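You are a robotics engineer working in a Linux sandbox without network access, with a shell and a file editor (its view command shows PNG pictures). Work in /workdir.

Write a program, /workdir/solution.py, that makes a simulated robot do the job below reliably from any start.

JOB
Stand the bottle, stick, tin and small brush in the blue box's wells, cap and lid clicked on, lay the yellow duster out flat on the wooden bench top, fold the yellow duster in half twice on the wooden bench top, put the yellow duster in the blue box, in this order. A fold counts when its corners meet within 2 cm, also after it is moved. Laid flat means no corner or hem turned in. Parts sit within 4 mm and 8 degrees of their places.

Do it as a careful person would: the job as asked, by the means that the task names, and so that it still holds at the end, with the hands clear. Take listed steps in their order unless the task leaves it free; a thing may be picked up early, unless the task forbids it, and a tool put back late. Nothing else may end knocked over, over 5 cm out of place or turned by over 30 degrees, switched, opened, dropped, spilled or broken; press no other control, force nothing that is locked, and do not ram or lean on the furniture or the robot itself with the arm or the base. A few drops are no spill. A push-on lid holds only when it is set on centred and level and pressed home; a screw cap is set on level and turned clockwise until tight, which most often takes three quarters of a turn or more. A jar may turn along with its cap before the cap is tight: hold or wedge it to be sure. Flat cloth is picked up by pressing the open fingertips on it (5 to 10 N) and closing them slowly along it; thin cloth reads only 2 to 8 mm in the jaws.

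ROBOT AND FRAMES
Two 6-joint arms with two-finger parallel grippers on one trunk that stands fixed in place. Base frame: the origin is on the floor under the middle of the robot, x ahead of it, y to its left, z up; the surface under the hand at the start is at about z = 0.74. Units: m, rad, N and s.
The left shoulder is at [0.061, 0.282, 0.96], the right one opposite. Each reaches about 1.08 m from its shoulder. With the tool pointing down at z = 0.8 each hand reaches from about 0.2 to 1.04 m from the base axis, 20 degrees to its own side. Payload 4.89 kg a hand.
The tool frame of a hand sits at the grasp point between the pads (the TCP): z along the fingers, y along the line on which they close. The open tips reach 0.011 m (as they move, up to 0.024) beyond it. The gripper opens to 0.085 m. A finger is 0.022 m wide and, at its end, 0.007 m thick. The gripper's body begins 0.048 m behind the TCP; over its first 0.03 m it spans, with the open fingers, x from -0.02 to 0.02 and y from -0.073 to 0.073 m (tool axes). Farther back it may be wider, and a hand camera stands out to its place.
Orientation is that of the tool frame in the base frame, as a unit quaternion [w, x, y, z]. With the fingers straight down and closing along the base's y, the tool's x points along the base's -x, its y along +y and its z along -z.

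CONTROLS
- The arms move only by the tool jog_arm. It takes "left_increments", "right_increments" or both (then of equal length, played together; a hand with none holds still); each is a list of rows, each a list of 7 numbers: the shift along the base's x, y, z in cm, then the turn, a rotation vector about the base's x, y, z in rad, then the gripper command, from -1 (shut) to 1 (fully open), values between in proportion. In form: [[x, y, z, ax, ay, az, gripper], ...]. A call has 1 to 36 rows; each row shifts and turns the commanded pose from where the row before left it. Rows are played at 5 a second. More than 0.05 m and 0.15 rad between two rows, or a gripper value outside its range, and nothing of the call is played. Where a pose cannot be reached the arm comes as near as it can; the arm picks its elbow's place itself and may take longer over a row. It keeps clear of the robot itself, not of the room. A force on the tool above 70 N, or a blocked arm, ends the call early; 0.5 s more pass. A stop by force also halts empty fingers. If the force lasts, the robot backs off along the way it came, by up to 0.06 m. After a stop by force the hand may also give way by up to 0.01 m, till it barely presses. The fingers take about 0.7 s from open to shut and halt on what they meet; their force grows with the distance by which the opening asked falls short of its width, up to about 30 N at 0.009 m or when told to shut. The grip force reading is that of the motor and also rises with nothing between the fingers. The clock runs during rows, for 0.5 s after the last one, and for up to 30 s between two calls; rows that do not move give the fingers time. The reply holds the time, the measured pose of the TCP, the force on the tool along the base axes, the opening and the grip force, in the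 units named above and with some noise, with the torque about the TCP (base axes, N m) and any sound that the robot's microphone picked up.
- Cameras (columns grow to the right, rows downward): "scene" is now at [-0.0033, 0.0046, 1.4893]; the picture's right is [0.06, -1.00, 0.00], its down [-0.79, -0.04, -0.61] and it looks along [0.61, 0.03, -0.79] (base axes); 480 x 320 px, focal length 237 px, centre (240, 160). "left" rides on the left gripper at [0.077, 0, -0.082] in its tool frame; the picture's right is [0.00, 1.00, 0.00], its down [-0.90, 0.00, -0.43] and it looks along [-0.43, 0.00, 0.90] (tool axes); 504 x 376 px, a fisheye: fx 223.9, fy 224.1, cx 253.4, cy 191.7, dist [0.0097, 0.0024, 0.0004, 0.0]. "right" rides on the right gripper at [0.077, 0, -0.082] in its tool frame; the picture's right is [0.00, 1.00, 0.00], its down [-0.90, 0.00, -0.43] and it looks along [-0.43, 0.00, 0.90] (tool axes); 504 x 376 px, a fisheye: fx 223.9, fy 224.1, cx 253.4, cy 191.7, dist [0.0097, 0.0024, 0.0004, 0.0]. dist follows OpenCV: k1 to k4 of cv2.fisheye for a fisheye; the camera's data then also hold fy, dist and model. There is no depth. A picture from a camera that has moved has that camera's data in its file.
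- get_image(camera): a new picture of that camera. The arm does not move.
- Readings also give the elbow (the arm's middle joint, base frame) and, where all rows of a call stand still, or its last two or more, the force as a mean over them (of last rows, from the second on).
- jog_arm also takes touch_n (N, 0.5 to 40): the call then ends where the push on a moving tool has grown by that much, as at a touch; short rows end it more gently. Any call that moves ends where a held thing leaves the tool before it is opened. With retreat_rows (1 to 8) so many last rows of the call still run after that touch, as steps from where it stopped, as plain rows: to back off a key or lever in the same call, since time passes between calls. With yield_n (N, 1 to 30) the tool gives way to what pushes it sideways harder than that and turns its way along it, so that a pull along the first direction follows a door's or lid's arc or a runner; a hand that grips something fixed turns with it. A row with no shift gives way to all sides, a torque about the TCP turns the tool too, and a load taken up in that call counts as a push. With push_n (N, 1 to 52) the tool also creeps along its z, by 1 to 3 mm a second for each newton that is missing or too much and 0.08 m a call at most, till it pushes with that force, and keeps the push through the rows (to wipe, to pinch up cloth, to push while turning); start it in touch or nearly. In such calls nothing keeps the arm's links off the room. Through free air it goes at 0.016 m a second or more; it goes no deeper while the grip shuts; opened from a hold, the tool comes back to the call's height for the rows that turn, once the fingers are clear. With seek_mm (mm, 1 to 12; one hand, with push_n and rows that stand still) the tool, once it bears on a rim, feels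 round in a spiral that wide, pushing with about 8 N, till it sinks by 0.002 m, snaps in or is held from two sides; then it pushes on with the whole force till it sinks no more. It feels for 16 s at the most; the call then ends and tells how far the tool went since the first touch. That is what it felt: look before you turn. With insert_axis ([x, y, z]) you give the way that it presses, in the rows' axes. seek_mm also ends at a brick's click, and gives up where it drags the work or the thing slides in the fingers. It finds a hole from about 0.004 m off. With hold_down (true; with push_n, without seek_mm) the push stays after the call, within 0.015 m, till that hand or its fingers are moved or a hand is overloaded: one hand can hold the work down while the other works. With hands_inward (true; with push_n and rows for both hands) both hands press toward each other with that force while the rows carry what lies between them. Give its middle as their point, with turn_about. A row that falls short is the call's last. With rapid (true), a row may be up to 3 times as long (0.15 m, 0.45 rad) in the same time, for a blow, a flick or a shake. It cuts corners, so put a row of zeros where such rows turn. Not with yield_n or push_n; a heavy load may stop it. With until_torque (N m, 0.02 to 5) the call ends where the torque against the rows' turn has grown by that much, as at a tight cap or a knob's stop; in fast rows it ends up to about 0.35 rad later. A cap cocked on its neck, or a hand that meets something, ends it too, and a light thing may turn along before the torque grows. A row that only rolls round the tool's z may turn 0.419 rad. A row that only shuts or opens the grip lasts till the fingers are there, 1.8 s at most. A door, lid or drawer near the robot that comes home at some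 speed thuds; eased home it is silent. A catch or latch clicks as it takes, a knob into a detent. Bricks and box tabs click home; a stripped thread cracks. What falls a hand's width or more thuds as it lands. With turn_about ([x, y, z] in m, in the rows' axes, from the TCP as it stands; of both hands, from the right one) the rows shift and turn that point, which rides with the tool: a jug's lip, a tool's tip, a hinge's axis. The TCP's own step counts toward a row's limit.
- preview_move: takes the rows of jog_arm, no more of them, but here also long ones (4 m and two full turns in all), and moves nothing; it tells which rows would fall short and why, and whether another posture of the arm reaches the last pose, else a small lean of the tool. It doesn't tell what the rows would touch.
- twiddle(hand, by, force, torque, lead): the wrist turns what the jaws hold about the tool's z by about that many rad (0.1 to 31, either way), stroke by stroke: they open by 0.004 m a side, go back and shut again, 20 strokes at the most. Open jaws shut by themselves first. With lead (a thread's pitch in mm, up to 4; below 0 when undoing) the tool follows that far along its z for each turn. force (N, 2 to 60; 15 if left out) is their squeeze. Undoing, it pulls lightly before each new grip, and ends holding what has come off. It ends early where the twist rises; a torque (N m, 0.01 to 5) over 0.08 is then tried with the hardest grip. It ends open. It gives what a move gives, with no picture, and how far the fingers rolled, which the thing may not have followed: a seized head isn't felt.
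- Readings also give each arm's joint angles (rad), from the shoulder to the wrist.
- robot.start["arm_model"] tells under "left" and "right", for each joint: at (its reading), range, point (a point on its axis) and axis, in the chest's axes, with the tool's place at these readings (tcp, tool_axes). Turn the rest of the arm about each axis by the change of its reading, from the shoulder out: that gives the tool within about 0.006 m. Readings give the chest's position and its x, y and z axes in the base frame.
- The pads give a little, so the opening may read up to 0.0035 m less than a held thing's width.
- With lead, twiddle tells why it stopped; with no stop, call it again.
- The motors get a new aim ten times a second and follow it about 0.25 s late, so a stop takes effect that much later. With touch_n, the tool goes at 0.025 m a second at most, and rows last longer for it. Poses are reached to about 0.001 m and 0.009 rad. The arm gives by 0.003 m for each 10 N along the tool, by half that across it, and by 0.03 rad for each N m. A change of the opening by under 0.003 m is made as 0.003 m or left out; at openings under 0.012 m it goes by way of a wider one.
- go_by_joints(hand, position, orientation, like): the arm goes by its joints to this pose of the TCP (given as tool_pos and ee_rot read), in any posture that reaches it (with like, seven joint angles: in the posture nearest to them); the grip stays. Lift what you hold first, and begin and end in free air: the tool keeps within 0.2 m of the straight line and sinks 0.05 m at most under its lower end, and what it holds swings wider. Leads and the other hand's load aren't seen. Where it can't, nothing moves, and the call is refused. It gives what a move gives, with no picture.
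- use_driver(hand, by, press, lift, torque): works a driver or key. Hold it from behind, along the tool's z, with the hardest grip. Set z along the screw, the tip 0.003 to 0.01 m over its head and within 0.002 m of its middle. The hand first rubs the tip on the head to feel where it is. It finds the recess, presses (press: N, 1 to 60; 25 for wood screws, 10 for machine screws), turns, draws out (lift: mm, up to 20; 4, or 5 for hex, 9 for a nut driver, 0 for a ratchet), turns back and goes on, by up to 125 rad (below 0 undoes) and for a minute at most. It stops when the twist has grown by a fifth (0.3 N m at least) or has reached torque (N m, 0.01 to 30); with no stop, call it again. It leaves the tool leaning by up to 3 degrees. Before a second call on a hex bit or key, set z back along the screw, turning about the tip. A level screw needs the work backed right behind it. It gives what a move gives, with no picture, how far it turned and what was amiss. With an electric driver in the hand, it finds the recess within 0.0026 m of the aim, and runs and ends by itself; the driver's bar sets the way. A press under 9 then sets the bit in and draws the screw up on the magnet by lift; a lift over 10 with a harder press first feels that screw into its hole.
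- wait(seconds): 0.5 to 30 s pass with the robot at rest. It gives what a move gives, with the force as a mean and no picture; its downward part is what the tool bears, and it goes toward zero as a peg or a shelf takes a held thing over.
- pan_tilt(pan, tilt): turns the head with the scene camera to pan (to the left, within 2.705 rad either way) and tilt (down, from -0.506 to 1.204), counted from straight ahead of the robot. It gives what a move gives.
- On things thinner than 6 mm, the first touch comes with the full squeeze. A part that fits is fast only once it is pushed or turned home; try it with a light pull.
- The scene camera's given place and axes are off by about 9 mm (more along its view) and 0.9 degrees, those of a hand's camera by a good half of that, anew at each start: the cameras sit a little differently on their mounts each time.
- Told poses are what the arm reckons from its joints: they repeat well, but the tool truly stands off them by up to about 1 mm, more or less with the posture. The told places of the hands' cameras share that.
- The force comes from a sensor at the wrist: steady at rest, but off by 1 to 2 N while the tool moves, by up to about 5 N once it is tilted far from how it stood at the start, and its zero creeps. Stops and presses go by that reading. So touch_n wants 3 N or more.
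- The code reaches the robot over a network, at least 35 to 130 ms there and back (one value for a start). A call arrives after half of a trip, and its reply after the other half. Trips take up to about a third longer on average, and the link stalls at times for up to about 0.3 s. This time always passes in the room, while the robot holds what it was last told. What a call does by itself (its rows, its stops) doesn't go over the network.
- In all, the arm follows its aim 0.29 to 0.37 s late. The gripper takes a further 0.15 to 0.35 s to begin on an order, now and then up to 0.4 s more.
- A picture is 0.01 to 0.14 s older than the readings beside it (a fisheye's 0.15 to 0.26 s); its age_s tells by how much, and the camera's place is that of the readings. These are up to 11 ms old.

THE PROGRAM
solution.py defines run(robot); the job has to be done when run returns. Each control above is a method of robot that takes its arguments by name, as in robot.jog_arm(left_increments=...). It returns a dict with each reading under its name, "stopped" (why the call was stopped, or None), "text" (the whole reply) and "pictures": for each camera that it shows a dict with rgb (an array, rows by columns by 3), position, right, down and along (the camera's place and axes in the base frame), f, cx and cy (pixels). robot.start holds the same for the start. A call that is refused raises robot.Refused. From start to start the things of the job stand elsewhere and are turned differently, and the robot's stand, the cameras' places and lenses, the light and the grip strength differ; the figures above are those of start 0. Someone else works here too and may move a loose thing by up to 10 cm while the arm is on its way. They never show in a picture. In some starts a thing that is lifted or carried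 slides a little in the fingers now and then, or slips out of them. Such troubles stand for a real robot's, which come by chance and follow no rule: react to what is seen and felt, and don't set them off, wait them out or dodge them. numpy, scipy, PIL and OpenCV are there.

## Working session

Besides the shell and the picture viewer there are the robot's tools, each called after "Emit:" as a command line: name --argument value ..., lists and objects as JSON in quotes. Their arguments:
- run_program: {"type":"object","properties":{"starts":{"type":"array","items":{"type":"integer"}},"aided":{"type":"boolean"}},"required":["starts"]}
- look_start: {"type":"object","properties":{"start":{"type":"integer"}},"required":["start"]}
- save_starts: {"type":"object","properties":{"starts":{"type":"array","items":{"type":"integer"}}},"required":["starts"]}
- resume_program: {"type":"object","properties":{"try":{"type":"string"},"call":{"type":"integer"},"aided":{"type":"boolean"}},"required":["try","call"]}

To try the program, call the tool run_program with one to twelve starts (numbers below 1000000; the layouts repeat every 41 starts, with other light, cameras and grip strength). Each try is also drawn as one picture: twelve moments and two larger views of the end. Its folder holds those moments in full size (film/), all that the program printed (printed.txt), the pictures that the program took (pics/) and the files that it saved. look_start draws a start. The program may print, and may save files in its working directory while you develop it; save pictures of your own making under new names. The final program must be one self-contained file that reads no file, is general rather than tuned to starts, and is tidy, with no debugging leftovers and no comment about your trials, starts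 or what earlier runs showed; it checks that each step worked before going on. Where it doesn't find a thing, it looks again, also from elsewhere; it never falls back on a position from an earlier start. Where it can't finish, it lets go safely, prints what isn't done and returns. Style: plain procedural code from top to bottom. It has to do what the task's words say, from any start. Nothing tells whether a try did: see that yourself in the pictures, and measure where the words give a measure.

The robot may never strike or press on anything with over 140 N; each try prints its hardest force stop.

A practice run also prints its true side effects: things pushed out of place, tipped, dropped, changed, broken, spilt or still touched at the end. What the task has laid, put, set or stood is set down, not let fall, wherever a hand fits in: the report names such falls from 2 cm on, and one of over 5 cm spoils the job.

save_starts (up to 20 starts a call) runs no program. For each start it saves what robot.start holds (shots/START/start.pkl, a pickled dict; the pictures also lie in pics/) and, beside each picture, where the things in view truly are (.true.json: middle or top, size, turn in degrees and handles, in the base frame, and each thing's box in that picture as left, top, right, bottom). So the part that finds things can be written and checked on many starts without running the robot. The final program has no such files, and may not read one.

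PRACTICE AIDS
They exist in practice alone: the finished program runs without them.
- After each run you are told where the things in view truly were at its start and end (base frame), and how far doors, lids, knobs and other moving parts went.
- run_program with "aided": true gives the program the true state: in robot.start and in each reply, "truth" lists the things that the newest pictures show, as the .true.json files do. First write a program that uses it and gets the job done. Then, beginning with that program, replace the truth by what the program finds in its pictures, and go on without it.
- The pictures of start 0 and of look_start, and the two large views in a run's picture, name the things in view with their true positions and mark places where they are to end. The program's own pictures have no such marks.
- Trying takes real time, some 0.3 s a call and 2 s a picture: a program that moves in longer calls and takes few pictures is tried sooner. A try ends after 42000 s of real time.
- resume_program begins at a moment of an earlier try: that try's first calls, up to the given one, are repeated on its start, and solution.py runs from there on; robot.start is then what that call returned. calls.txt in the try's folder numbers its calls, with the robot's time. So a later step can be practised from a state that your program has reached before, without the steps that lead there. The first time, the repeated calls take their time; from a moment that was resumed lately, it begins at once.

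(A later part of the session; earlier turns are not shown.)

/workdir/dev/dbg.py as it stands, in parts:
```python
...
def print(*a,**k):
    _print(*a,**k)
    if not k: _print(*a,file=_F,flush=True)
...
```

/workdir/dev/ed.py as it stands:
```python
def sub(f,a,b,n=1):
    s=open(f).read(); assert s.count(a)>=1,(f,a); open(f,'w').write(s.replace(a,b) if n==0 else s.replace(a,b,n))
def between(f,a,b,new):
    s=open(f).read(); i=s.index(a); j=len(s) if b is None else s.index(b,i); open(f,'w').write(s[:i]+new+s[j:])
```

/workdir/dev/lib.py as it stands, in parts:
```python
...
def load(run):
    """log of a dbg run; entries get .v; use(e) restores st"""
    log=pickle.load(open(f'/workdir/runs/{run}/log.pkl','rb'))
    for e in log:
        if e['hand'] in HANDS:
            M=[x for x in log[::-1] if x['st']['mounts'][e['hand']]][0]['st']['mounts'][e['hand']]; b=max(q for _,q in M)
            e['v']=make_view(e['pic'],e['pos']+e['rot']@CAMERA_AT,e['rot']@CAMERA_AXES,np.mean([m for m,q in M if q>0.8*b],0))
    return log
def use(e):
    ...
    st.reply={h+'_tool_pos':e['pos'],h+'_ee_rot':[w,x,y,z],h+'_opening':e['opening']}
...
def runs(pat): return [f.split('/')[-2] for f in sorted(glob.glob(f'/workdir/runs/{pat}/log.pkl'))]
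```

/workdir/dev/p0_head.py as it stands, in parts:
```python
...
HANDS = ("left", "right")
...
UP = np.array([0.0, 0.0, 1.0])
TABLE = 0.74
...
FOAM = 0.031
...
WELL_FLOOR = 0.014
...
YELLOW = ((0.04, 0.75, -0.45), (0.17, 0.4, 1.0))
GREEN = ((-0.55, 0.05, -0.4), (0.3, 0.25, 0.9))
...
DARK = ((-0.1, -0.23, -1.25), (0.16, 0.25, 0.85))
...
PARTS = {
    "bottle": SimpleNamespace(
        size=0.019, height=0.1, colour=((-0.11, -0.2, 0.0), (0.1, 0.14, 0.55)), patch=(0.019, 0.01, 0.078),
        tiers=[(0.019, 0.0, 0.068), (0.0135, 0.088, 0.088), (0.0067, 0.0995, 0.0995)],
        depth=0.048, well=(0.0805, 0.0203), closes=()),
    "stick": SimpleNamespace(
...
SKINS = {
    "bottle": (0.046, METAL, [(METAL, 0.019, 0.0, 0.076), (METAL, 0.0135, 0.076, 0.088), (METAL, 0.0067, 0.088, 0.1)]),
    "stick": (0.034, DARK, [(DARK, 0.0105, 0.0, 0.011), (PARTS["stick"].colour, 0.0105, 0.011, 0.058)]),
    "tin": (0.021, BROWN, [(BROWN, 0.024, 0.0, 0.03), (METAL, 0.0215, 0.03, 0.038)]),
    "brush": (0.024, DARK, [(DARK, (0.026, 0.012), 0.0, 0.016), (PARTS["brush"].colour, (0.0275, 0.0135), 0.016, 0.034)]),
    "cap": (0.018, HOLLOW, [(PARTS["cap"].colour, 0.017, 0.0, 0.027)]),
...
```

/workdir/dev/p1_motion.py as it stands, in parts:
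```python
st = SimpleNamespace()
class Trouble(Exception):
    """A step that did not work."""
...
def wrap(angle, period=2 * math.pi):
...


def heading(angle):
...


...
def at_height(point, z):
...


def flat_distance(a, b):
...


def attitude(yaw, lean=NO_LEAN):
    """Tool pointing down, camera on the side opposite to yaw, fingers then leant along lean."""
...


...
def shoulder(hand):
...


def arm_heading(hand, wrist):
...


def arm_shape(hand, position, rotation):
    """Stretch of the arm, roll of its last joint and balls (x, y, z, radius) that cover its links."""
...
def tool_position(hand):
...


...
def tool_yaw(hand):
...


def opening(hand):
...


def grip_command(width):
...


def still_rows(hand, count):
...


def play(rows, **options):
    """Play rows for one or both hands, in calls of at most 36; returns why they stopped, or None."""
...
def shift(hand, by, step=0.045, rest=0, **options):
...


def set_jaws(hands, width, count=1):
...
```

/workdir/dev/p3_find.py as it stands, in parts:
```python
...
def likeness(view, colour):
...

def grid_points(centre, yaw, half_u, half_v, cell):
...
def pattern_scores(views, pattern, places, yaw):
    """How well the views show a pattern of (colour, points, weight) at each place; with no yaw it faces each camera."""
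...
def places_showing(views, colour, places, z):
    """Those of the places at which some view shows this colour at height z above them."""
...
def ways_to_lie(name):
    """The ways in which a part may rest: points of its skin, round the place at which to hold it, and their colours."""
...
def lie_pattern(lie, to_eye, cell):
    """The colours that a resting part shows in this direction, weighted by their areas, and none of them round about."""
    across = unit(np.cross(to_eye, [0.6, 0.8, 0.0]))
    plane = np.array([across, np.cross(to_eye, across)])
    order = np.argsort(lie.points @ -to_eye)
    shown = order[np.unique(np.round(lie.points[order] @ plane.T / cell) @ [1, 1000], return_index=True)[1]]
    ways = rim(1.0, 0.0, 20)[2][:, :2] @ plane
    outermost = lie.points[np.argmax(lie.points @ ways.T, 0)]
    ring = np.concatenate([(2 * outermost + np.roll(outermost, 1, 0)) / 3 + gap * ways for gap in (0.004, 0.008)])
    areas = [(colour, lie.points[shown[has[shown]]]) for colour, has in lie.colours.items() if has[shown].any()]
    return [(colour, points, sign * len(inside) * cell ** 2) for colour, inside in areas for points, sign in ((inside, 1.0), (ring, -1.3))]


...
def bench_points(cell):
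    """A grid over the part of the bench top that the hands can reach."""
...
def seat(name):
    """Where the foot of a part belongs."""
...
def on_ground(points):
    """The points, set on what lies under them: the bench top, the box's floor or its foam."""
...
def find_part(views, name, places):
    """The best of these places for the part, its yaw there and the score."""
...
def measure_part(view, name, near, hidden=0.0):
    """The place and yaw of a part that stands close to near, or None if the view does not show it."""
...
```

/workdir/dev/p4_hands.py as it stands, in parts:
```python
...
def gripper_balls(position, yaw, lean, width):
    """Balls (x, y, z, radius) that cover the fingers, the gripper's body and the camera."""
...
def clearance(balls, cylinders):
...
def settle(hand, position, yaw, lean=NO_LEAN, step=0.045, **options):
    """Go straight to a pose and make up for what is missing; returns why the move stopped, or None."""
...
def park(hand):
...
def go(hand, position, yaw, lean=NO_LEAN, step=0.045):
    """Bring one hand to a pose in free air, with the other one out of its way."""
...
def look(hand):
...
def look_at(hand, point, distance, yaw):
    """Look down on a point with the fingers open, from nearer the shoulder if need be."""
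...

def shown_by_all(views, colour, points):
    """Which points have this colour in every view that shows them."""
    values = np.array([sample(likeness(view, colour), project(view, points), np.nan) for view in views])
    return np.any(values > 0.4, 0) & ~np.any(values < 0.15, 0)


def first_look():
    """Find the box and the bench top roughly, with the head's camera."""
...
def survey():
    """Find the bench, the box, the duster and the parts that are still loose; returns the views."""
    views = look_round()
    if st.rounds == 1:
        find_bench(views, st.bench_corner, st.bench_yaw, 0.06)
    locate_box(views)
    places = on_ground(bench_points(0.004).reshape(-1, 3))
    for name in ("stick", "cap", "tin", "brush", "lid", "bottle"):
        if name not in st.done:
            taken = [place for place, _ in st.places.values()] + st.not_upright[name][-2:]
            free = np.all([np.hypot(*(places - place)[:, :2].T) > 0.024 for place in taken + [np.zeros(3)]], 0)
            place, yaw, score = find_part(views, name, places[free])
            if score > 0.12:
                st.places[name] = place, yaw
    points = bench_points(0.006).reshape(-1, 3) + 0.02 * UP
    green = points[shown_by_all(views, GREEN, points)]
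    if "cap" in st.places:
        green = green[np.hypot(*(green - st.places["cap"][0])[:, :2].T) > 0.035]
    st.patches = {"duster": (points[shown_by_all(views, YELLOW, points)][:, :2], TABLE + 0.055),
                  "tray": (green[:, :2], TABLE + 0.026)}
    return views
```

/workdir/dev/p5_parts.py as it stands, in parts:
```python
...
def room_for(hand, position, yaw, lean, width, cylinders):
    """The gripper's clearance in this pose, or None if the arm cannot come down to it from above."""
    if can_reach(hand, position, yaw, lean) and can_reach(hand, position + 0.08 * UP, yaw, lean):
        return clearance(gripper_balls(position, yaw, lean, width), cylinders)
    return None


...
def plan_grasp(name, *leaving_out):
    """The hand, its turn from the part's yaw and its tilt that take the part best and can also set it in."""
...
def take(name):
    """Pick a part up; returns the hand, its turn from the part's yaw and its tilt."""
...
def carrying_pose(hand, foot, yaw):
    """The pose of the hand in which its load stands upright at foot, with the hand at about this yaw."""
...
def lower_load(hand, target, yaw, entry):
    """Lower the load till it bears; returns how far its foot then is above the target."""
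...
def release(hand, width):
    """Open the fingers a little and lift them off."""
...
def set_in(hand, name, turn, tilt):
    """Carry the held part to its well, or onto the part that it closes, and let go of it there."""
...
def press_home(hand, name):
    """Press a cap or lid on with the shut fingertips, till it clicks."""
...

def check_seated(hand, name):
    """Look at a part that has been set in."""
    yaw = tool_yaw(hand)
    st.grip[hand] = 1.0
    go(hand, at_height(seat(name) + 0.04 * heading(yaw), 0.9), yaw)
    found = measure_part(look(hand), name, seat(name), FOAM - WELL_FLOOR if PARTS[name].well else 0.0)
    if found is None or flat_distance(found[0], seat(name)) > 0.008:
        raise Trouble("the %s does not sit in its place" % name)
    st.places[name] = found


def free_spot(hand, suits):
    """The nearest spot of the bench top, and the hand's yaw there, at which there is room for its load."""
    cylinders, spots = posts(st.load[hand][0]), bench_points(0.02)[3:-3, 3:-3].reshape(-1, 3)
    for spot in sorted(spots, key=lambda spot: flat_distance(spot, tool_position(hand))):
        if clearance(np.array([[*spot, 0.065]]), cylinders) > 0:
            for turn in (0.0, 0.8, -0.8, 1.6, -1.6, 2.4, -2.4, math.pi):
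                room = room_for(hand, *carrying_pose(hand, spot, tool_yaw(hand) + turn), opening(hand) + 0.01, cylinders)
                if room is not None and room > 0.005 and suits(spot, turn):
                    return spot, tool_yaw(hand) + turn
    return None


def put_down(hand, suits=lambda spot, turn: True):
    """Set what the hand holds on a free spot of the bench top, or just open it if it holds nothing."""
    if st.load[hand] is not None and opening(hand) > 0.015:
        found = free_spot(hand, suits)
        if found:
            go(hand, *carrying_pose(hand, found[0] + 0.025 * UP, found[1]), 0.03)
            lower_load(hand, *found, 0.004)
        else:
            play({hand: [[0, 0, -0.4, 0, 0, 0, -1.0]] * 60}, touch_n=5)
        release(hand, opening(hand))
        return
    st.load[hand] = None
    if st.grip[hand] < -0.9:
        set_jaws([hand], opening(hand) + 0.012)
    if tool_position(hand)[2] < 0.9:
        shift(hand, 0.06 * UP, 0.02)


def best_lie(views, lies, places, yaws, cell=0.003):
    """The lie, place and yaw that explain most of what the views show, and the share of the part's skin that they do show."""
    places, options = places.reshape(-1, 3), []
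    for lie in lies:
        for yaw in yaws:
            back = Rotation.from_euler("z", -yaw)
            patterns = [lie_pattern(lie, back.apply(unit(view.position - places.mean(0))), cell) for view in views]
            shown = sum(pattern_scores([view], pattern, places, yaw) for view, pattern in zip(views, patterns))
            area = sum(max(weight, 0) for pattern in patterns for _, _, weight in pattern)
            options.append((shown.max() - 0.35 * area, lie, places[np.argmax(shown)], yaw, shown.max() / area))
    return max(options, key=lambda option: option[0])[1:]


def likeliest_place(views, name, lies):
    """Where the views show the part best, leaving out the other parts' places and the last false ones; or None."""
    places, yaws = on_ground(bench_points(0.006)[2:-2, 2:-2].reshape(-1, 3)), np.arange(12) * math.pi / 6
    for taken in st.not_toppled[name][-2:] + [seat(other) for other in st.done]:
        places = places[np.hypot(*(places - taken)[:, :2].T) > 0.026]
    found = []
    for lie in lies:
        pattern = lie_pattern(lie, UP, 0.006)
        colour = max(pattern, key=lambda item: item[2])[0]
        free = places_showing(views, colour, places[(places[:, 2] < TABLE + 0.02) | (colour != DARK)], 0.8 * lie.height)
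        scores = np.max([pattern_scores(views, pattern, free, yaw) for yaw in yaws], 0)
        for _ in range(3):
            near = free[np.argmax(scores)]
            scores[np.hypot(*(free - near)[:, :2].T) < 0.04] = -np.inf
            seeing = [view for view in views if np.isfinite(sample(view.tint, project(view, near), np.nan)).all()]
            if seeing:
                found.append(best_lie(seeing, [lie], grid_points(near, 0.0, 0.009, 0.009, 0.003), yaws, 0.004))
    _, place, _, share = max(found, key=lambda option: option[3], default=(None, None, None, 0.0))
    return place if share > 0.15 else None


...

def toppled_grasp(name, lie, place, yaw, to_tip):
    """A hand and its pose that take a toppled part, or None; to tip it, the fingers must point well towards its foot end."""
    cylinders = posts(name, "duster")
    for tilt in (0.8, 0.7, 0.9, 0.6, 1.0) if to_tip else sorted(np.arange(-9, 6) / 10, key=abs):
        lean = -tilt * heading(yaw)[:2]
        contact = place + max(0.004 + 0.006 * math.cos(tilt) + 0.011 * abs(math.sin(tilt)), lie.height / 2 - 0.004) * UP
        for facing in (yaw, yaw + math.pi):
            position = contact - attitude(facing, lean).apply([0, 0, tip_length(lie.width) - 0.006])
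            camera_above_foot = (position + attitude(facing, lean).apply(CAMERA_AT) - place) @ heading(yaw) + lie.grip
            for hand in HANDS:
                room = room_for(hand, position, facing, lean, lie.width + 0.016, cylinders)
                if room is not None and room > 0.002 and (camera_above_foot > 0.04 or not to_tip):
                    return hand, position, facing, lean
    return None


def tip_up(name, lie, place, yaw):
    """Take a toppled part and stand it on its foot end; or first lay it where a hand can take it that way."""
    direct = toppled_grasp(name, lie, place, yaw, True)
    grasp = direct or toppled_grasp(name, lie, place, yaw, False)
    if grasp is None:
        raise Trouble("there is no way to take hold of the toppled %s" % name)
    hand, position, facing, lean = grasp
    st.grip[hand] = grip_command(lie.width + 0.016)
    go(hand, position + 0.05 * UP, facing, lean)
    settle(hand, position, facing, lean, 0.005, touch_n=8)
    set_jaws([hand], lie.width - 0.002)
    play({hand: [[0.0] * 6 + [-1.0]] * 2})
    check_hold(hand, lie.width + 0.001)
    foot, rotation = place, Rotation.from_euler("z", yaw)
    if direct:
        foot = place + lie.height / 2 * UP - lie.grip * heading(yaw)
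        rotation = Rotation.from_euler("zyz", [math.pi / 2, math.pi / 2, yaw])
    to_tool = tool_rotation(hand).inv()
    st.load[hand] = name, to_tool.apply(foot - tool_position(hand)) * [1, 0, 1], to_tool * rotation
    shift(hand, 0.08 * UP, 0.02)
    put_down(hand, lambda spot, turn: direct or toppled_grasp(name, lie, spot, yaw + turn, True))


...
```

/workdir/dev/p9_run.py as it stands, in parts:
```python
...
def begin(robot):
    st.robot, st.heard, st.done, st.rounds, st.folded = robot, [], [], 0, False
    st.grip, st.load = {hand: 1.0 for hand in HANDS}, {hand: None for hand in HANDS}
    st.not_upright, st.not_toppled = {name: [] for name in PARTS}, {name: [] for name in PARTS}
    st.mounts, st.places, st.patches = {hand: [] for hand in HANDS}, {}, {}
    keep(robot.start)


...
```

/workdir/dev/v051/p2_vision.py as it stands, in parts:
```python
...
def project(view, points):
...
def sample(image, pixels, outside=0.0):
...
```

```bash
cd /workdir/dev; cat t34.py; cat t30.py; cat ed.py; cat smoke.py
```

```text
from lib import *
import time
C=pickle.load(open('/tmp/cases.pkl','rb')); t0=time.time(); ok=0
def U(e):
    e=dict(e); e['v']=SimpleNamespace(**vars(e['v'])); e['v'].rgb=np.float32(e['v'].rgb); return use(e)
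for c in C[int(sys.argv[1])::2]:
    n,t=c['n'],c['t']; x=np.array(t['centre']); V=[U(e) for e in c['sv']]; st.not_toppled={n:[]}; lies=ways_to_lie(n)
    if flat_distance(x,seat(n))<0.006: continue
    p=likeliest_place(V,n,lies); s='%s p%d %s t%d search %s'%(c['run'],c['i'],n,t['tilt'],'None' if p is None else '%.0f %s'%(1000*flat_distance(p,x),np.round(bench_uv(p)*100)))
    bad=p is None or flat_distance(p,x)>0.025
    if c['close']:
        e=c['close']; v=U(e); z=e['rot'][:,2]; near=e['pos']+z*(e['pos'][2]-TABLE)/-z[2]-0.05*heading(st.bench_yaw)
        if flat_distance(near,x)<0.06: near=at_height(x,TABLE)+0.006
        lie,p,y,sc=best_lie([v],lies,on_ground(grid_points(near,0,0.027,0.027,0.003)),np.arange(24)*math.pi/12)
        lie,p,y,sc=best_lie([v],[lie],grid_points(p,0,0.004,0.004,0.001),y+np.linspace(-0.25,0.25,11),0.002)
        d=flat_distance(p,x); k=[q is lie for q in lies].index(True); s+=' close lie %d %.2f d %.0f'%(k,sc,1000*d)
        want=round(t['tilt']/90); bad|=(sc>0.3) if d>0.03 else (k!=want or sc<0.42)
    if bad: print(s,flush=True)
    else: ok+=1
print('ok',ok,time.time()-t0)
from lib import *
import time
D=pickle.load(open('/tmp/top.pkl','rb')); ims=[]; rng=np.random.default_rng(0); t0=time.time()
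for k,d in enumerate(D):
    v=use(d['e']); t=d['t']; c=np.array(t['centre']); n=d['name']; lies=ways_to_lie(n); yaws=np.arange(24)*math.pi/12
    lie,p,y,sc=best_lie([v],lies,grid_points(at_height(c,TABLE)+[*rng.normal(0,0.005,2),0],0,0.033,0.033,0.003),yaws)
    lie,p,y,sc=best_lie([v],[lie],grid_points(p,0,0.004,0.004,0.001),y+np.linspace(-0.25,0.25,11),0.002)
    mid=p+(lie.points.max(0)+lie.points.min(0))[0]/2*heading(y); j=lies.index(lie)
    print(k,n,t['tilt'],'->',j,'%.2f'%sc,(1000*(mid-c)[:2]).round(),'' if 'axis' not in d else round(math.degrees(wrap(y-d['axis'],math.pi if n=='cap' else 2*math.pi))),end=' | ' if k%3<2 else '\n')
print(time.time()-t0)
def sub(f,a,b,n=1):
    s=open(f).read(); assert s.count(a)>=1,(f,a); open(f,'w').write(s.replace(a,b) if n==0 else s.replace(a,b,n))
def between(f,a,b,new):
    s=open(f).read(); i=s.index(a); j=len(s) if b is None else s.index(b,i); open(f,'w').write(s[:i]+new+s[j:])
# kinematic mock: runs solution.py (with wrappers) on a saved start; parts skipped, duster outlines faked by stage
import sys,os,pickle,glob,json,math,inspect,numpy as np
from scipy.spatial.transform import Rotation as R
os.makedirs('/tmp/smoke',exist_ok=True); os.chdir('/tmp/smoke')
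src=open('/workdir/solution.py').read()
for s in [int(a) for a in sys.argv[1:]] or [0]:
    G={'__name__':'sol'}; exec(compile(src,'solution.py','exec'),G); st=G['st']
    start=pickle.load(open(f'/workdir/shots/{s}/start.pkl','rb'))
    j=json.load(open(glob.glob(f'/workdir/shots/{s}/**/*scene*.true.json',recursive=True)[0])); j=j if isinstance(j,list) else j.get('things',j)
    T={t['name']:t for t in j}
    class Robot:
        Refused=RuntimeError
        def __init__(me): me.start=dict(start,truth=j); me.r=dict(me.start); me.r['text']=''; me.r['stopped']=None
        def jog_arm(me,**k):
            r=dict(me.r); n=0
            for h in('left','right'):
                rows=k.get(h+'_increments')
                if not rows: continue
                assert 0<len(rows)<=36 and (not n or n==len(rows)); n=len(rows)
                p=np.array(r[h+'_tool_pos'],float); w,x,y,z=r[h+'_ee_rot']; q=R.from_quat([x,y,z,w]); lim=3 if k.get('rapid') else 1
                for row in rows:
                    assert len(row)==7 and np.linalg.norm(row[:3])<=5*lim and np.linalg.norm(row[3:6])<=.15*lim and -1<=row[6]<=1,row
                    if 'touch_n' in k and row is not rows[0] and (abs(row[2])<1e-6 or p[2]<0.765): continue
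                    p=p+np.array(row[:3])/100; q=R.from_rotvec(row[3:6])*q
                x,y,z,w=q.as_quat(); r[h+'_tool_pos']=p; r[h+'_ee_rot']=[w,x,y,z]; r[h+'_opening']=max(.002,(row[6]+1)/2*.085)
            r['time_s']+=.5+n/5; me.r=r; return r
        def wait(me,seconds): return me.r
        def preview_move(me,**k): return dict(text='')
        def get_image(me,camera): return dict(pictures={camera:start['pictures'][camera]},truth=j)
    def first_look():
        b=T['wooden bench top']; a=st.bench_yaw=math.radians(b['yaw']); H=G['heading']
        st.bench_corner=np.array(b['top'])-0.75*H(a)-0.40*H(a+math.pi/2); st.box=G['on_bench'](0.185,0.165); st.box_yaw=a
    def poly(*P):
        P=np.array(P,float); return np.concatenate([np.linspace(a,b,int(np.linalg.norm(b-a)/.001),endpoint=False) for a,b in zip(P,np.roll(P,-1,0))])
    rect=lambda u0,u1,v0,v1: poly((u0,v0),(u1,v0),(u1,v1),(u0,v1))
    seen=[0]
    def outline(view,*a):
        f=[x.function for x in inspect.stack(0)]; L=G['LANE']; k=sum(n in globals().setdefault('done',[]) for n in ())
        fr={x.function:x.frame for x in inspect.stack(0)}
        if 'trail_from_corner' in f: return poly((.02,.67),(.2,.43),(.32,.41),(.29,.52))
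        if 'take_two_corners' in f: return poly((.13,.69),(.09,.40),(.37,.42))
        if 'lay_sheet' in f: return rect(-.03,.24,L-.15,L+.15)
        if 'hang_over_end' in f: s=fr['hang_over_end'].f_locals; w=s['shape'].sides[1]/2; return rect(-.014,s['length']-.016,s['lane']-w,s['lane']+w)
        if 'quarter_turn' in f: s=fr['quarter_turn'].f_locals; w=s['shape'].sides[0]/2; return rect(.03,.03+0.31,s['lane']-w,s['lane']+w)
        if 'fold' in f and 'lay_out' not in f: s=fr['fold'].f_locals; w=s['width']/2; return rect(.035,.19,s['lane']-w,s['lane']+w)
        if 'put_in_box' in f: return rect(.07,.22,.09,.24)
        seen[0]+=1
        return [poly((.07,.4),(.19,.31),(.19,.53),(.07,.52)),poly((.03,.38),(.31,.38),(.3,.6),(.25,.66),(.03,.66)),rect(-.01,.25,L-.152,L+.152),rect(.015,.32,L-.152,L+.152)][min(seen[0]-1,3)]
    G.update(first_look=first_look,pack_part=lambda n:st.done.append(n),duster_outline=outline,look=lambda h:None)
    G['survey']=lambda:None; G['see_corner']=lambda h,n:np.array(n); G['locate_box']=lambda v:None; G['share_behind']=lambda:1
    def pose(h,p,y,l=np.zeros(2),f=G['pose']):
        r=f(h,p,y,l)
        if np.abs(r[2]-l).max()>1e-6 and 'edge_paths' in [x.function for x in inspect.stack(0)]: print('  lean added',h,np.round([*G['bench_uv'](p),p[2]-.74],3),np.round(np.linalg.norm(r[2]-l),2))
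        return r
    G['pose']=pose
    r=Robot(); G['run'](r); print(s,'ok, time',round(r.r['time_s']))
```

```bash
cd /workdir/dev; cat > /tmp/e.py <<'EOF'
from ed import *
f='p5_parts.py'
between(f,'def put_down(','def best_lie(','''def lay_aside(hand, suits):
    """Lower the hand's load onto a free spot of the bench top, or onto what is under it if there is none."""
    found = free_spot(hand, suits)
    if found:
        go(hand, *carrying_pose(hand, found[0] + 0.025 * UP, found[1]), 0.03)
        lower_load(hand, *found, 0.004)
    else:
        play({hand: [[0, 0, -0.4, 0, 0, 0, -1.0]] * 60}, touch_n=5)
    release(hand, opening(hand))


def free_hand(hand):
    """After a mishap, set down what the hand still holds, open it and lift it."""
    if st.load[hand] is not None and opening(hand) > 0.015:
        try:
            lay_aside(hand, lambda spot, turn: True)
        except Trouble as trouble:
            print(trouble)
    st.load[hand] = None
    if st.grip[hand] < -0.9:
        st.grip[hand] = grip_command(opening(hand) + 0.012)
        play({hand: still_rows(hand, 4)})
    if tool_position(hand)[2] < 0.9:
        shift(hand, 0.06 * UP, 0.02)


''')
between(f,'def likeliest_place(','def toppled_grasp(','''def likely_places(views, name, lies):
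    """Up to three places at which the views may show the part, the likeliest first."""
    places, yaws = on_ground(bench_points(0.006)[2:-2, 2:-2].reshape(-1, 3)), np.arange(12) * math.pi / 6
    for other in st.done:
        places = places[np.hypot(*(places - seat(other))[:, :2].T) > 0.026]
    found, best = [], []
    for lie in lies:
        pattern = lie_pattern(lie, UP, 0.006)
        colour = max(pattern, key=lambda item: item[2])[0]
        free = places_showing(views, colour, places[(places[:, 2] < TABLE + 0.02) | (colour != DARK)], 0.8 * lie.height)
        scores = np.max([pattern_scores(views, pattern, free, yaw) for yaw in yaws], 0)
        for _ in range(3):
            near = free[np.argmax(scores)]
            scores[np.hypot(*(free - near)[:, :2].T) < 0.04] = -np.inf
            seeing = [view for view in views if np.isfinite(sample(view.tint, project(view, near), np.nan)).all()]
            if seeing:
                found.append(best_lie(seeing, [lie], grid_points(near, 0.0, 0.009, 0.009, 0.003), yaws, 0.004))
    for _, place, _, share in sorted(found, key=lambda option: -option[3]):
        if share > 0.12 and all(flat_distance(place, other) > 0.035 for other in best):
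            best.append(place)
    return best[:3]


def see_lie(name, lies, near):
    """Look closely at a place: the part's lie there, where to hold it, the yaw from its foot end, and how well that fits."""
    hand = min(HANDS, key=lambda hand: flat_distance(shoulder(hand), near))
    park(HANDS[hand == "left"])
    close = [look_at(hand, near + 0.02 * heading(st.bench_yaw), 0.15, st.bench_yaw)]
    lie, place, yaw, share = best_lie(close, lies, on_ground(grid_points(near, 0.0, 0.036, 0.036, 0.003)),
                                      np.arange(24) * math.pi / 12)
    if name == "cap" and lie is lies[1] and share > 0.25:
        facing = arm_heading(hand, place) + wrap(yaw - arm_heading(hand, place), math.pi)
        close.append(look_at(hand, place - 0.055 * heading(facing), 0.1, facing))
        lie, place, yaw, _ = best_lie(close, [lie], grid_points(place, 0.0, 0.012, 0.012, 0.002), [yaw, yaw + math.pi])
    return best_lie(close, [lie], grid_points(place, 0.0, 0.004, 0.004, 0.001), yaw + np.linspace(-0.25, 0.25, 11), 0.002)


def find_lie(views, name):
    """The lie, place and yaw of a part that may have toppled, or None."""
    lies, seen = ways_to_lie(name), []
    for near in likely_places(views, name, lies):
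        seen.append(see_lie(name, lies, near))
        if seen[-1][3] > 0.48:
            break
    best = max(seen, key=lambda option: option[3], default=None)
    return best[:3] if best and best[3] > 0.37 else None


''')
sub(f,'''    settle(hand, position, facing, lean, 0.005, touch_n=8)
    set_jaws([hand], lie.width - 0.002)''','''    if settle(hand, position, facing, lean, 0.005, touch_n=8) and tool_position(hand)[2] > position[2] + 0.005:
        raise Trouble("the fingers met something on their way to the toppled %s" % name)
    set_jaws([hand], lie.width - 0.002)''')
between(f,'    put_down(hand, lambda spot, turn: direct',None,'''    lay_aside(hand, lambda spot, turn: direct or toppled_grasp(name, lie, spot, yaw + turn, True))


def find_again(name):
    """After a mishap, look for the part anew, at its seat too, and stand it up if it has toppled."""
    for _ in range(4):
        views = survey()
        if name in st.lifted:
            found = see_at_seat(look_at("left", seat(name), 0.17, st.bench_yaw), name)
            if found:
                st.places[name] = found
                return
        found = name in SKINS and find_lie(views, name)
        if not found:
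            return
        lie, place, yaw = found
        st.places[name] = place, yaw + math.pi / 2
        st.patches["tray"] = green_patch(views), st.patches["tray"][1]
        if lie.upright:
            return
        tip_up(name, lie, place, yaw)
    raise Trouble("the %s does not stand" % name)


def pack_part(name):
    """Stand one part in its well, or click it onto the part that it closes."""
    for attempt in range(8):
        try:
            if attempt:
                find_again(name)
            if name not in st.places:
                raise Trouble("the %s was not found" % name)
            hand, turn, tilt = take(name)
            st.heard, st.lifted = [], st.lifted + [name]
            set_in(hand, name, turn, tilt)
            if not PARTS[name].well:
                press_home(hand, name)
            check_seated(hand, name)
            st.done.append(name)
            return
        except Trouble as trouble:
            print("%s: %s" % (name, trouble))
            for hand in HANDS:
                free_hand(hand)
    raise Trouble("the %s is not in the box" % name)
''')
between(f,'def check_seated(','def free_spot(','''def see_at_seat(view, name):
    """The part's place and yaw, if the view shows it at its seat."""
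    found = measure_part(view, name, seat(name), FOAM - WELL_FLOOR if PARTS[name].well else 0.0)
    return found if found and flat_distance(found[0], seat(name)) < 0.008 else None


def check_seated(hand, name):
    """Look at a part that has been set in."""
    yaw = tool_yaw(hand)
    st.grip[hand] = 1.0
    go(hand, at_height(seat(name) + 0.04 * heading(yaw), 0.9), yaw)
    found = see_at_seat(look(hand), name)
    if found is None:
        raise Trouble("the %s does not sit in its place" % name)
    st.places[name] = found


''')
sub(f,'''        return clearance(gripper_balls(position, yaw, lean, width), cylinders)''','''        arm = arm_shape(hand, position, attitude(yaw, lean))[2]
        return clearance(np.r_[gripper_balls(position, yaw, lean, width), arm], cylinders)''')
f='p4_hands.py'
between(f,'''    points = bench_points(0.006).reshape(-1, 3) + 0.02 * UP''',None,'''    st.patches = {"duster": (patch_of(views, YELLOW), TABLE + 0.055), "tray": (green_patch(views), TABLE + 0.026)}
    return views
''')
between(f,'def shown_by_all(','def first_look(','''def patch_of(views, colour):
    """The places of the bench top that have this colour in every view that shows them."""
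    points = bench_points(0.006).reshape(-1, 3) + 0.02 * UP
    values = np.array([sample(likeness(view, colour), project(view, points), np.nan) for view in views])
    return points[np.any(values > 0.4, 0) & ~np.any(values < 0.15, 0), :2]


def green_patch(views):
    """The places that are green, apart from the cap."""
    green = patch_of(views, GREEN)
    return green[np.hypot(*(green - st.places["cap"][0][:2]).T) > 0.035] if "cap" in st.places else green


''')
f='p9_run.py'
sub(f,'st.not_upright, st.not_toppled = {name: [] for name in PARTS}, {name: [] for name in PARTS}','st.not_upright, st.lifted = {name: [] for name in PARTS}, []')
sub(f,'''        first_look()
''','''        first_look()
        survey()
''')
sub('p3_find.py','(ring, -1.3)','(ring, -1.0)')
EOF
PYTHONPATH=. python3 /tmp/e.py; ./build.sh; cat lib.py; cat t32.py; ls /workdir/runs | tail -30 | tr '\n' ' '; ls -la /tmp/*.pkl
```

```text
1857 ../solution.py
import glob,pickle,sys
for f in sorted(glob.glob('/workdir/dev/p[0-9]*.py')): exec(compile(open(f).read(),f,'exec'))
from data import logs,grid
np.set_printoptions(suppress=True,linewidth=170,precision=2)
st.mount={c:np.zeros(6) for c in ('left','right','scene')}
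def start(s): return pickle.load(open(f'/workdir/shots/{s}/start.pkl','rb'))
def zoom(view,box,k,pts=(),cols=((255,0,0),(0,255,0),(0,255,255))):
    x0,y0,x1,y1=[int(b) for b in box]; im=np.pad(view.rgb,((200,200),(200,200),(0,0)))[y0+200:y1+200,x0+200:x1+200]
    im=np.ascontiguousarray(np.clip(cv2.resize(im,None,fx=k,fy=k,interpolation=cv2.INTER_CUBIC),0,255).astype(np.uint8))
    for P,c in zip(pts,cols):
        for p in P: cv2.circle(im,tuple(np.round(((p-[x0,y0]+0.5)*k-0.5)*16).astype(int).tolist()),14,c,-1,cv2.LINE_AA,4)
    return im
BIAS=np.zeros(6)
def views(log):
    """entries get .v (calibrated view)"""
    M={}
    for h in HANDS:
        es=[e for e in log if e.get('hand')==h and e['opening']>0.084][:2]
        if es: M[h]=np.mean([find_mount(make_view(e['pic'],np.zeros(3),np.eye(3),np.zeros(6)))[0] for e in es],0)+BIAS
    for e in log:
        p=e['pic']
        if e.get('hand') in HANDS: e['v']=make_view(p,e['pos']+e['rot']@CAMERA_AT,e['rot']@CAMERA_AXES,M[e['hand']])
        else: e['v']=make_view(p,np.array(p['position']),np.array([p['right'],p['down'],p['along']]).T,np.zeros(6))
    return log
def setbench(T):
    b=T['wooden bench top']; st.bench_yaw=a=math.radians(b['yaw'])
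    st.bench_corner=np.array(b['top'])-0.75*heading(a)-0.40*heading(a+math.pi/2)
def vlogs():
    import os
    if not os.path.exists('/tmp/vlogs.pkl'): pickle.dump({k:views(l) for k,l in logs().items()},open('/tmp/vlogs.pkl','wb'))
    return pickle.load(open('/tmp/vlogs.pkl','rb'))
TN={'bottle':'cleaner bottle','stick':'filler stick','tin':'wax tin','brush':'seam brush','cap':'bottle cap','lid':'tin lid'}
def bench_pts(cell=0.02): return grid_points(on_bench(0.35,0.39),st.bench_yaw,0.345,0.38,cell)
def load(run):
    """log of a dbg run; entries get .v; use(e) restores st"""
    log=pickle.load(open(f'/workdir/runs/{run}/log.pkl','rb'))
    for e in log:
        if e['hand'] in HANDS:
            M=[x for x in log[::-1] if x['st']['mounts'][e['hand']]][0]['st']['mounts'][e['hand']]; b=max(q for _,q in M)
            e['v']=make_view(e['pic'],e['pos']+e['rot']@CAMERA_AT,e['rot']@CAMERA_AXES,np.mean([m for m,q in M if q>0.8*b],0))
    return log
def use(e):
    vars(st).update(pickle.loads(pickle.dumps(e['st']))); h=e['hand']; x,y,z,w=Rotation.from_matrix(e['rot']).as_quat()
    st.reply={h+'_tool_pos':e['pos'],h+'_ee_rot':[w,x,y,z],h+'_opening':e['opening']}
    return add_tints(e['v'],bench_points(0.015))
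def runs(pat): return [f.split('/')[-2] for f in sorted(glob.glob(f'/workdir/runs/{pat}/log.pkl'))]
# cache of (name, truth, survey views, close view) cases from 052
from lib import *
import re
C=[]
for r in runs('052*')+runs('051_start17'):
    log=load(r); seen=set()
    for l in open(f'/workdir/runs/{r}/say.txt'):
        m=re.match(r'\[\d+ \d+s p(\d+)\] see_toppled (\w+)',l)
        if not m: continue
        i,n=int(m[1]),m[2]; close=log[i] if 'see_toppled' in log[i]['tag'] else None
        j=i-(close is not None); sv=[]
        while 'look_round' in log[j]['tag'] and len(sv)<4: sv.insert(0,log[j]); j-=1
        t=log[i]['truth'][TN[n]]; c=np.array(t['centre']); key=(n,*np.round(c/0.02),round(t['tilt']/45),close is not None and tuple(np.round(close['pos']/0.1)))
        if key in seen or not sv: continue
        seen.add(key)
        def slim(e):
            e=dict(e); v=SimpleNamespace(**vars(e['v'])); v.rgb=v.rgb.astype(np.uint8); e['v']=v; e.pop('pic'); return e
        C.append(dict(run=r[9:],i=i,n=n,t=t,sv=[slim(e) for e in sv],close=close and slim(close)))
pickle.dump(C,open('/tmp/cases.pkl','wb')); print(len(C))
048_start32 048_start39 048_start40 048_start5 049_start13 050_start13 051_start11 051_start12 051_start14 051_start15 051_start16 051_start17 051_start19 051_start21 051_start23 051_start6 051_start7 051_start8 052_start1 052_start10 052_start18 052_start2 052_start20 052_start22 052_start24 052_start27 052_start3 052_start4 052_start5 052_start9 -rw-r--r-- 1 agent agent 267459721 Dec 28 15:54 /tmp/cases.pkl
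-rw-r--r-- 1 agent agent 364268798 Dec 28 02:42 /tmp/obs.pkl
-rw-r--r-- 1 agent agent 919139439 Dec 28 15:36 /tmp/top.pkl
-rw-r--r-- 1 agent agent 450950546 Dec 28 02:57 /tmp/vlogs.pkl
-rw-r--r-- 1 agent agent 450950546 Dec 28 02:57 /tmp/vlogs_old.pkl
```

```bash
cd /workdir/dev; cat > /tmp/e.py <<'EOF'
from ed import *
sub('p9_run.py','''        survey()
''','')
sub('p5_parts.py','''                find_again(name)
''','''                find_again(name)
            elif not st.rounds:
                survey()
''')
EOF
PYTHONPATH=. python3 /tmp/e.py; rm /tmp/vlogs_old.pkl
cat > t35.py <<'EOF'
# regression on 051 logs: upright finder, false positives at the seats, grasp plans with arm balls
from lib import *
import time,collections
FP=collections.Counter(); N=collections.Counter()
for r in runs('051*')+runs('048*'):
    log=load(r); sv=[e for e in log if 'look_round' in e['tag']][:4]; V=[use(e) for e in sv]; T=sv[-1]['truth']
    nxt=[e for e in log if e['tag'].startswith('take')][0]; use(nxt); old=dict(st.places)
    places=on_ground(bench_points(0.004).reshape(-1,3)); p,y,sc=find_part(V,'tin',places); s='%s tin %.0f %.2f'%(r[4:],1000*flat_distance(p,T['wax tin']['centre']),sc)
    for e in log:
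        if e['tag'].startswith('take') and e['st']['done']==['bottle','stick']:
            v=use(e); m=measure_part(v,'tin',st.places['tin'][0]); s+=' m %s'%(m and round(1000*flat_distance(m[0],e['truth']['wax tin']['centre']),1))
        if e['tag'].startswith('check_seated'):
            v=use(e); cur=list(PARTS)[len(st.done)]
            for n in list(PARTS)[len(st.done):]:
                if PARTS[n].closes and PARTS[n].closes[0] not in st.done+[cur]: continue
                f=see_at_seat(v,n); N[n,n==cur]+=1; FP[n,n==cur]+=f is not None
    use(nxt); st.done=[]; pl=[]
    for n in PARTS:
        if n in st.places:
            q=plan_grasp(n) or plan_grasp(n,'duster'); pl.append('%s:%s'%(n[:2],q and '%s%.1f'%(q[0][0],q[2]))); st.done.append(n); st.places[n]=(seat(n),st.box_yaw)
    print(s,*pl,flush=True)
print({k:(FP[k],N[k]) for k in N})
EOF
cat > t34.py <<'EOF'
from lib import *
import time
C=pickle.load(open('/tmp/cases.pkl','rb')); t0=time.time(); ok=0; S=[]
def U(e):
    e=dict(e); e['v']=SimpleNamespace(**vars(e['v'])); e['v'].rgb=np.float32(e['v'].rgb); return use(e)
for c in C:
    n,t=c['n'],c['t']; x=np.array(t['centre']); V=[U(e) for e in c['sv']]; lies=ways_to_lie(n)
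    if flat_distance(x,seat(n))<0.006: continue
    P=likely_places(V,n,lies); rank=([k for k,p in enumerate(P) if flat_distance(p,x)<0.03]+[9])[0]; s='%s p%d %s t%d rank %d'%(c['run'],c['i'],n,t['tilt'],rank)
    bad=rank>0
    if c['close']:
        e=c['close']; v=U(e); z=e['rot'][:,2]; near=e['pos']+z*(e['pos'][2]-TABLE)/-z[2]-0.05*heading(st.bench_yaw)
        if flat_distance(near,x)<0.06: near=at_height(x,TABLE)+0.006
        lie,p,y,sc=best_lie([v],lies,on_ground(grid_points(near,0,0.036,0.036,0.003)),np.arange(24)*math.pi/12)
        lie,p,y,sc=best_lie([v],[lie],grid_points(p,0,0.004,0.004,0.001),y+np.linspace(-0.25,0.25,11),0.002)
        d=flat_distance(p,x); k=[q is lie for q in lies].index(True); s+=' close lie %d %.2f d %.0f'%(k,sc,1000*d)
        want=round(t['tilt']/90); bad|=(sc>0.35) if d>0.03 else (k!=want or sc<0.42)
        if d<0.03: S.append(sc)
    if bad: print(s,flush=True)
    else: ok+=1
print('ok',ok,time.time()-t0,np.percentile(S,[0,10,50,100]))
EOF
(python3 t34.py > /tmp/o34.txt 2>&1 &) ; python3 t35.py; cat /tmp/o34.txt
```

```text
start11 tin 3 0.82 m 2.3 m 1.5 bo:l0.0 st:l0.2 ti:l0.0 br:l0.2 ca:l0.0 li:l0.0
start12 tin 1 0.81 m 1.5 m 0.7 bo:l0.0 st:l0.1 ti:l0.0 br:l0.0 ca:l0.0 li:r0.0
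start14 tin 2 0.81 m 0.6 m 0.7 bo:l0.0 st:r0.0 ti:l0.0 br:r0.0 ca:l0.0 li:r0.2
start15 tin 2 0.80 m 0.9 m 1.0 bo:l0.0 st:l0.2 ti:l0.0 br:l0.1 ca:l0.0 li:l0.0
start16 tin 2 1.03 m 0.8 m 0.7 bo:l0.0 st:l0.0 ti:l0.1 br:r0.1 ca:l0.0 li:l0.0
start17 tin 1 0.72 m 0.2 m 0.5 bo:l0.0 st:l0.0 ti:l0.0 br:r0.0 ca:l0.2 li:l0.0
start19 tin 2 0.84 m 1.6 m 2.0 bo:l0.0 st:l0.3 ti:l0.0 br:l0.0 ca:l0.0 li:l0.0
start21 tin 3 0.51 m 1.5 m 1.3 bo:l0.0 st:r0.0 ti:l0.0 br:l0.2 ca:l0.0 li:l0.0
start23 tin 3 0.94 m 2.0 m 2.1 bo:l0.0 st:l0.0 ti:l0.2 br:l0.0 ca:l0.0 li:l0.0
start6 tin 2 0.66 m 1.7 m 1.8 bo:l0.0 st:l0.0 ti:r0.0 br:l0.0 ca:l0.0 li:l0.0
start7 tin 3 0.65 m 1.1 m 1.0 bo:l0.0 st:r0.1 ti:l0.0 br:l0.0 ca:l0.0 li:l0.0
start8 tin 4 0.91 m 0.9 m 1.2 bo:l0.0 st:r0.0 ti:l0.0 br:l0.0 ca:l0.0 li:l0.0
start0 tin 2 0.80 m 0.5 m 0.4 bo:l0.0 st:r0.0 ti:l0.0 br:l0.2 ca:l0.0 li:l0.0
start1 tin 1 0.72 m 0.7 m 0.5 bo:r0.0 st:l0.0 ti:l0.0 br:r0.0 ca:l0.0 li:l0.0
start10 tin 3 0.76 m 0.0 m 0.4 m 0.2 m 0.7 bo:l0.0 st:r0.0 ti:l0.0 br:l0.5 ca:l0.0 li:r0.0
start13 tin 0 0.83 bo:l0.0 st:l0.0 ti:l0.0 br:l0.0 ca:l0.0 li:r0.0
start18 tin 2 0.92 m 0.8 m 1.0 bo:l0.0 st:r0.1 ti:r0.0 br:l0.1 ca:l0.0 li:l0.0
start2 tin 3 0.77 m 0.8 m 1.2 bo:l0.0 st:l0.0 ti:l0.0 br:r0.0 ca:l0.0 li:l0.2
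start26 tin 2 0.79 m 0.8 m 0.9 bo:l0.0 st:r0.0 ti:l0.0 br:r0.0 ca:l0.6 li:l0.0
start3 tin 3 0.97 m 1.0 m 0.7 bo:l0.0 st:l0.0 ti:l0.0 br:r0.0 ca:l0.2 li:l0.0
start32 tin 3 0.96 m 0.2 m 0.4 bo:l0.0 st:l0.0 ti:l0.2 br:l0.0 ca:l0.5 li:l0.0
start39 tin 2 0.85 bo:r0.0 st:r0.0 ti:l0.0 br:r0.4 ca:l0.0 li:r0.0
start40 tin 0 0.83 m 1.7 m 1.8 bo:r0.0 st:r0.0 ti:l0.0 br:l0.0 ca:l0.0 li:l0.0
start5 tin 1 0.78 m 1.2 m 1.0 bo:l0.1 st:l0.0 ti:l0.0 br:l0.0 ca:r0.0 li:l0.0
{('bottle', True): (23, 23), ('stick', False): (0, 23), ('tin', False): (0, 45), ('brush', False): (0, 67), ('cap', False): (0, 88), ('stick', True): (22, 22), ('tin', True): (22, 22), ('lid', False): (2, 63), ('brush', True): (21, 21), ('cap', True): (20, 20), ('lid', True): (20, 20)}
1 p15 bottle t0 rank 9 close lie 0 0.53 d 180
```

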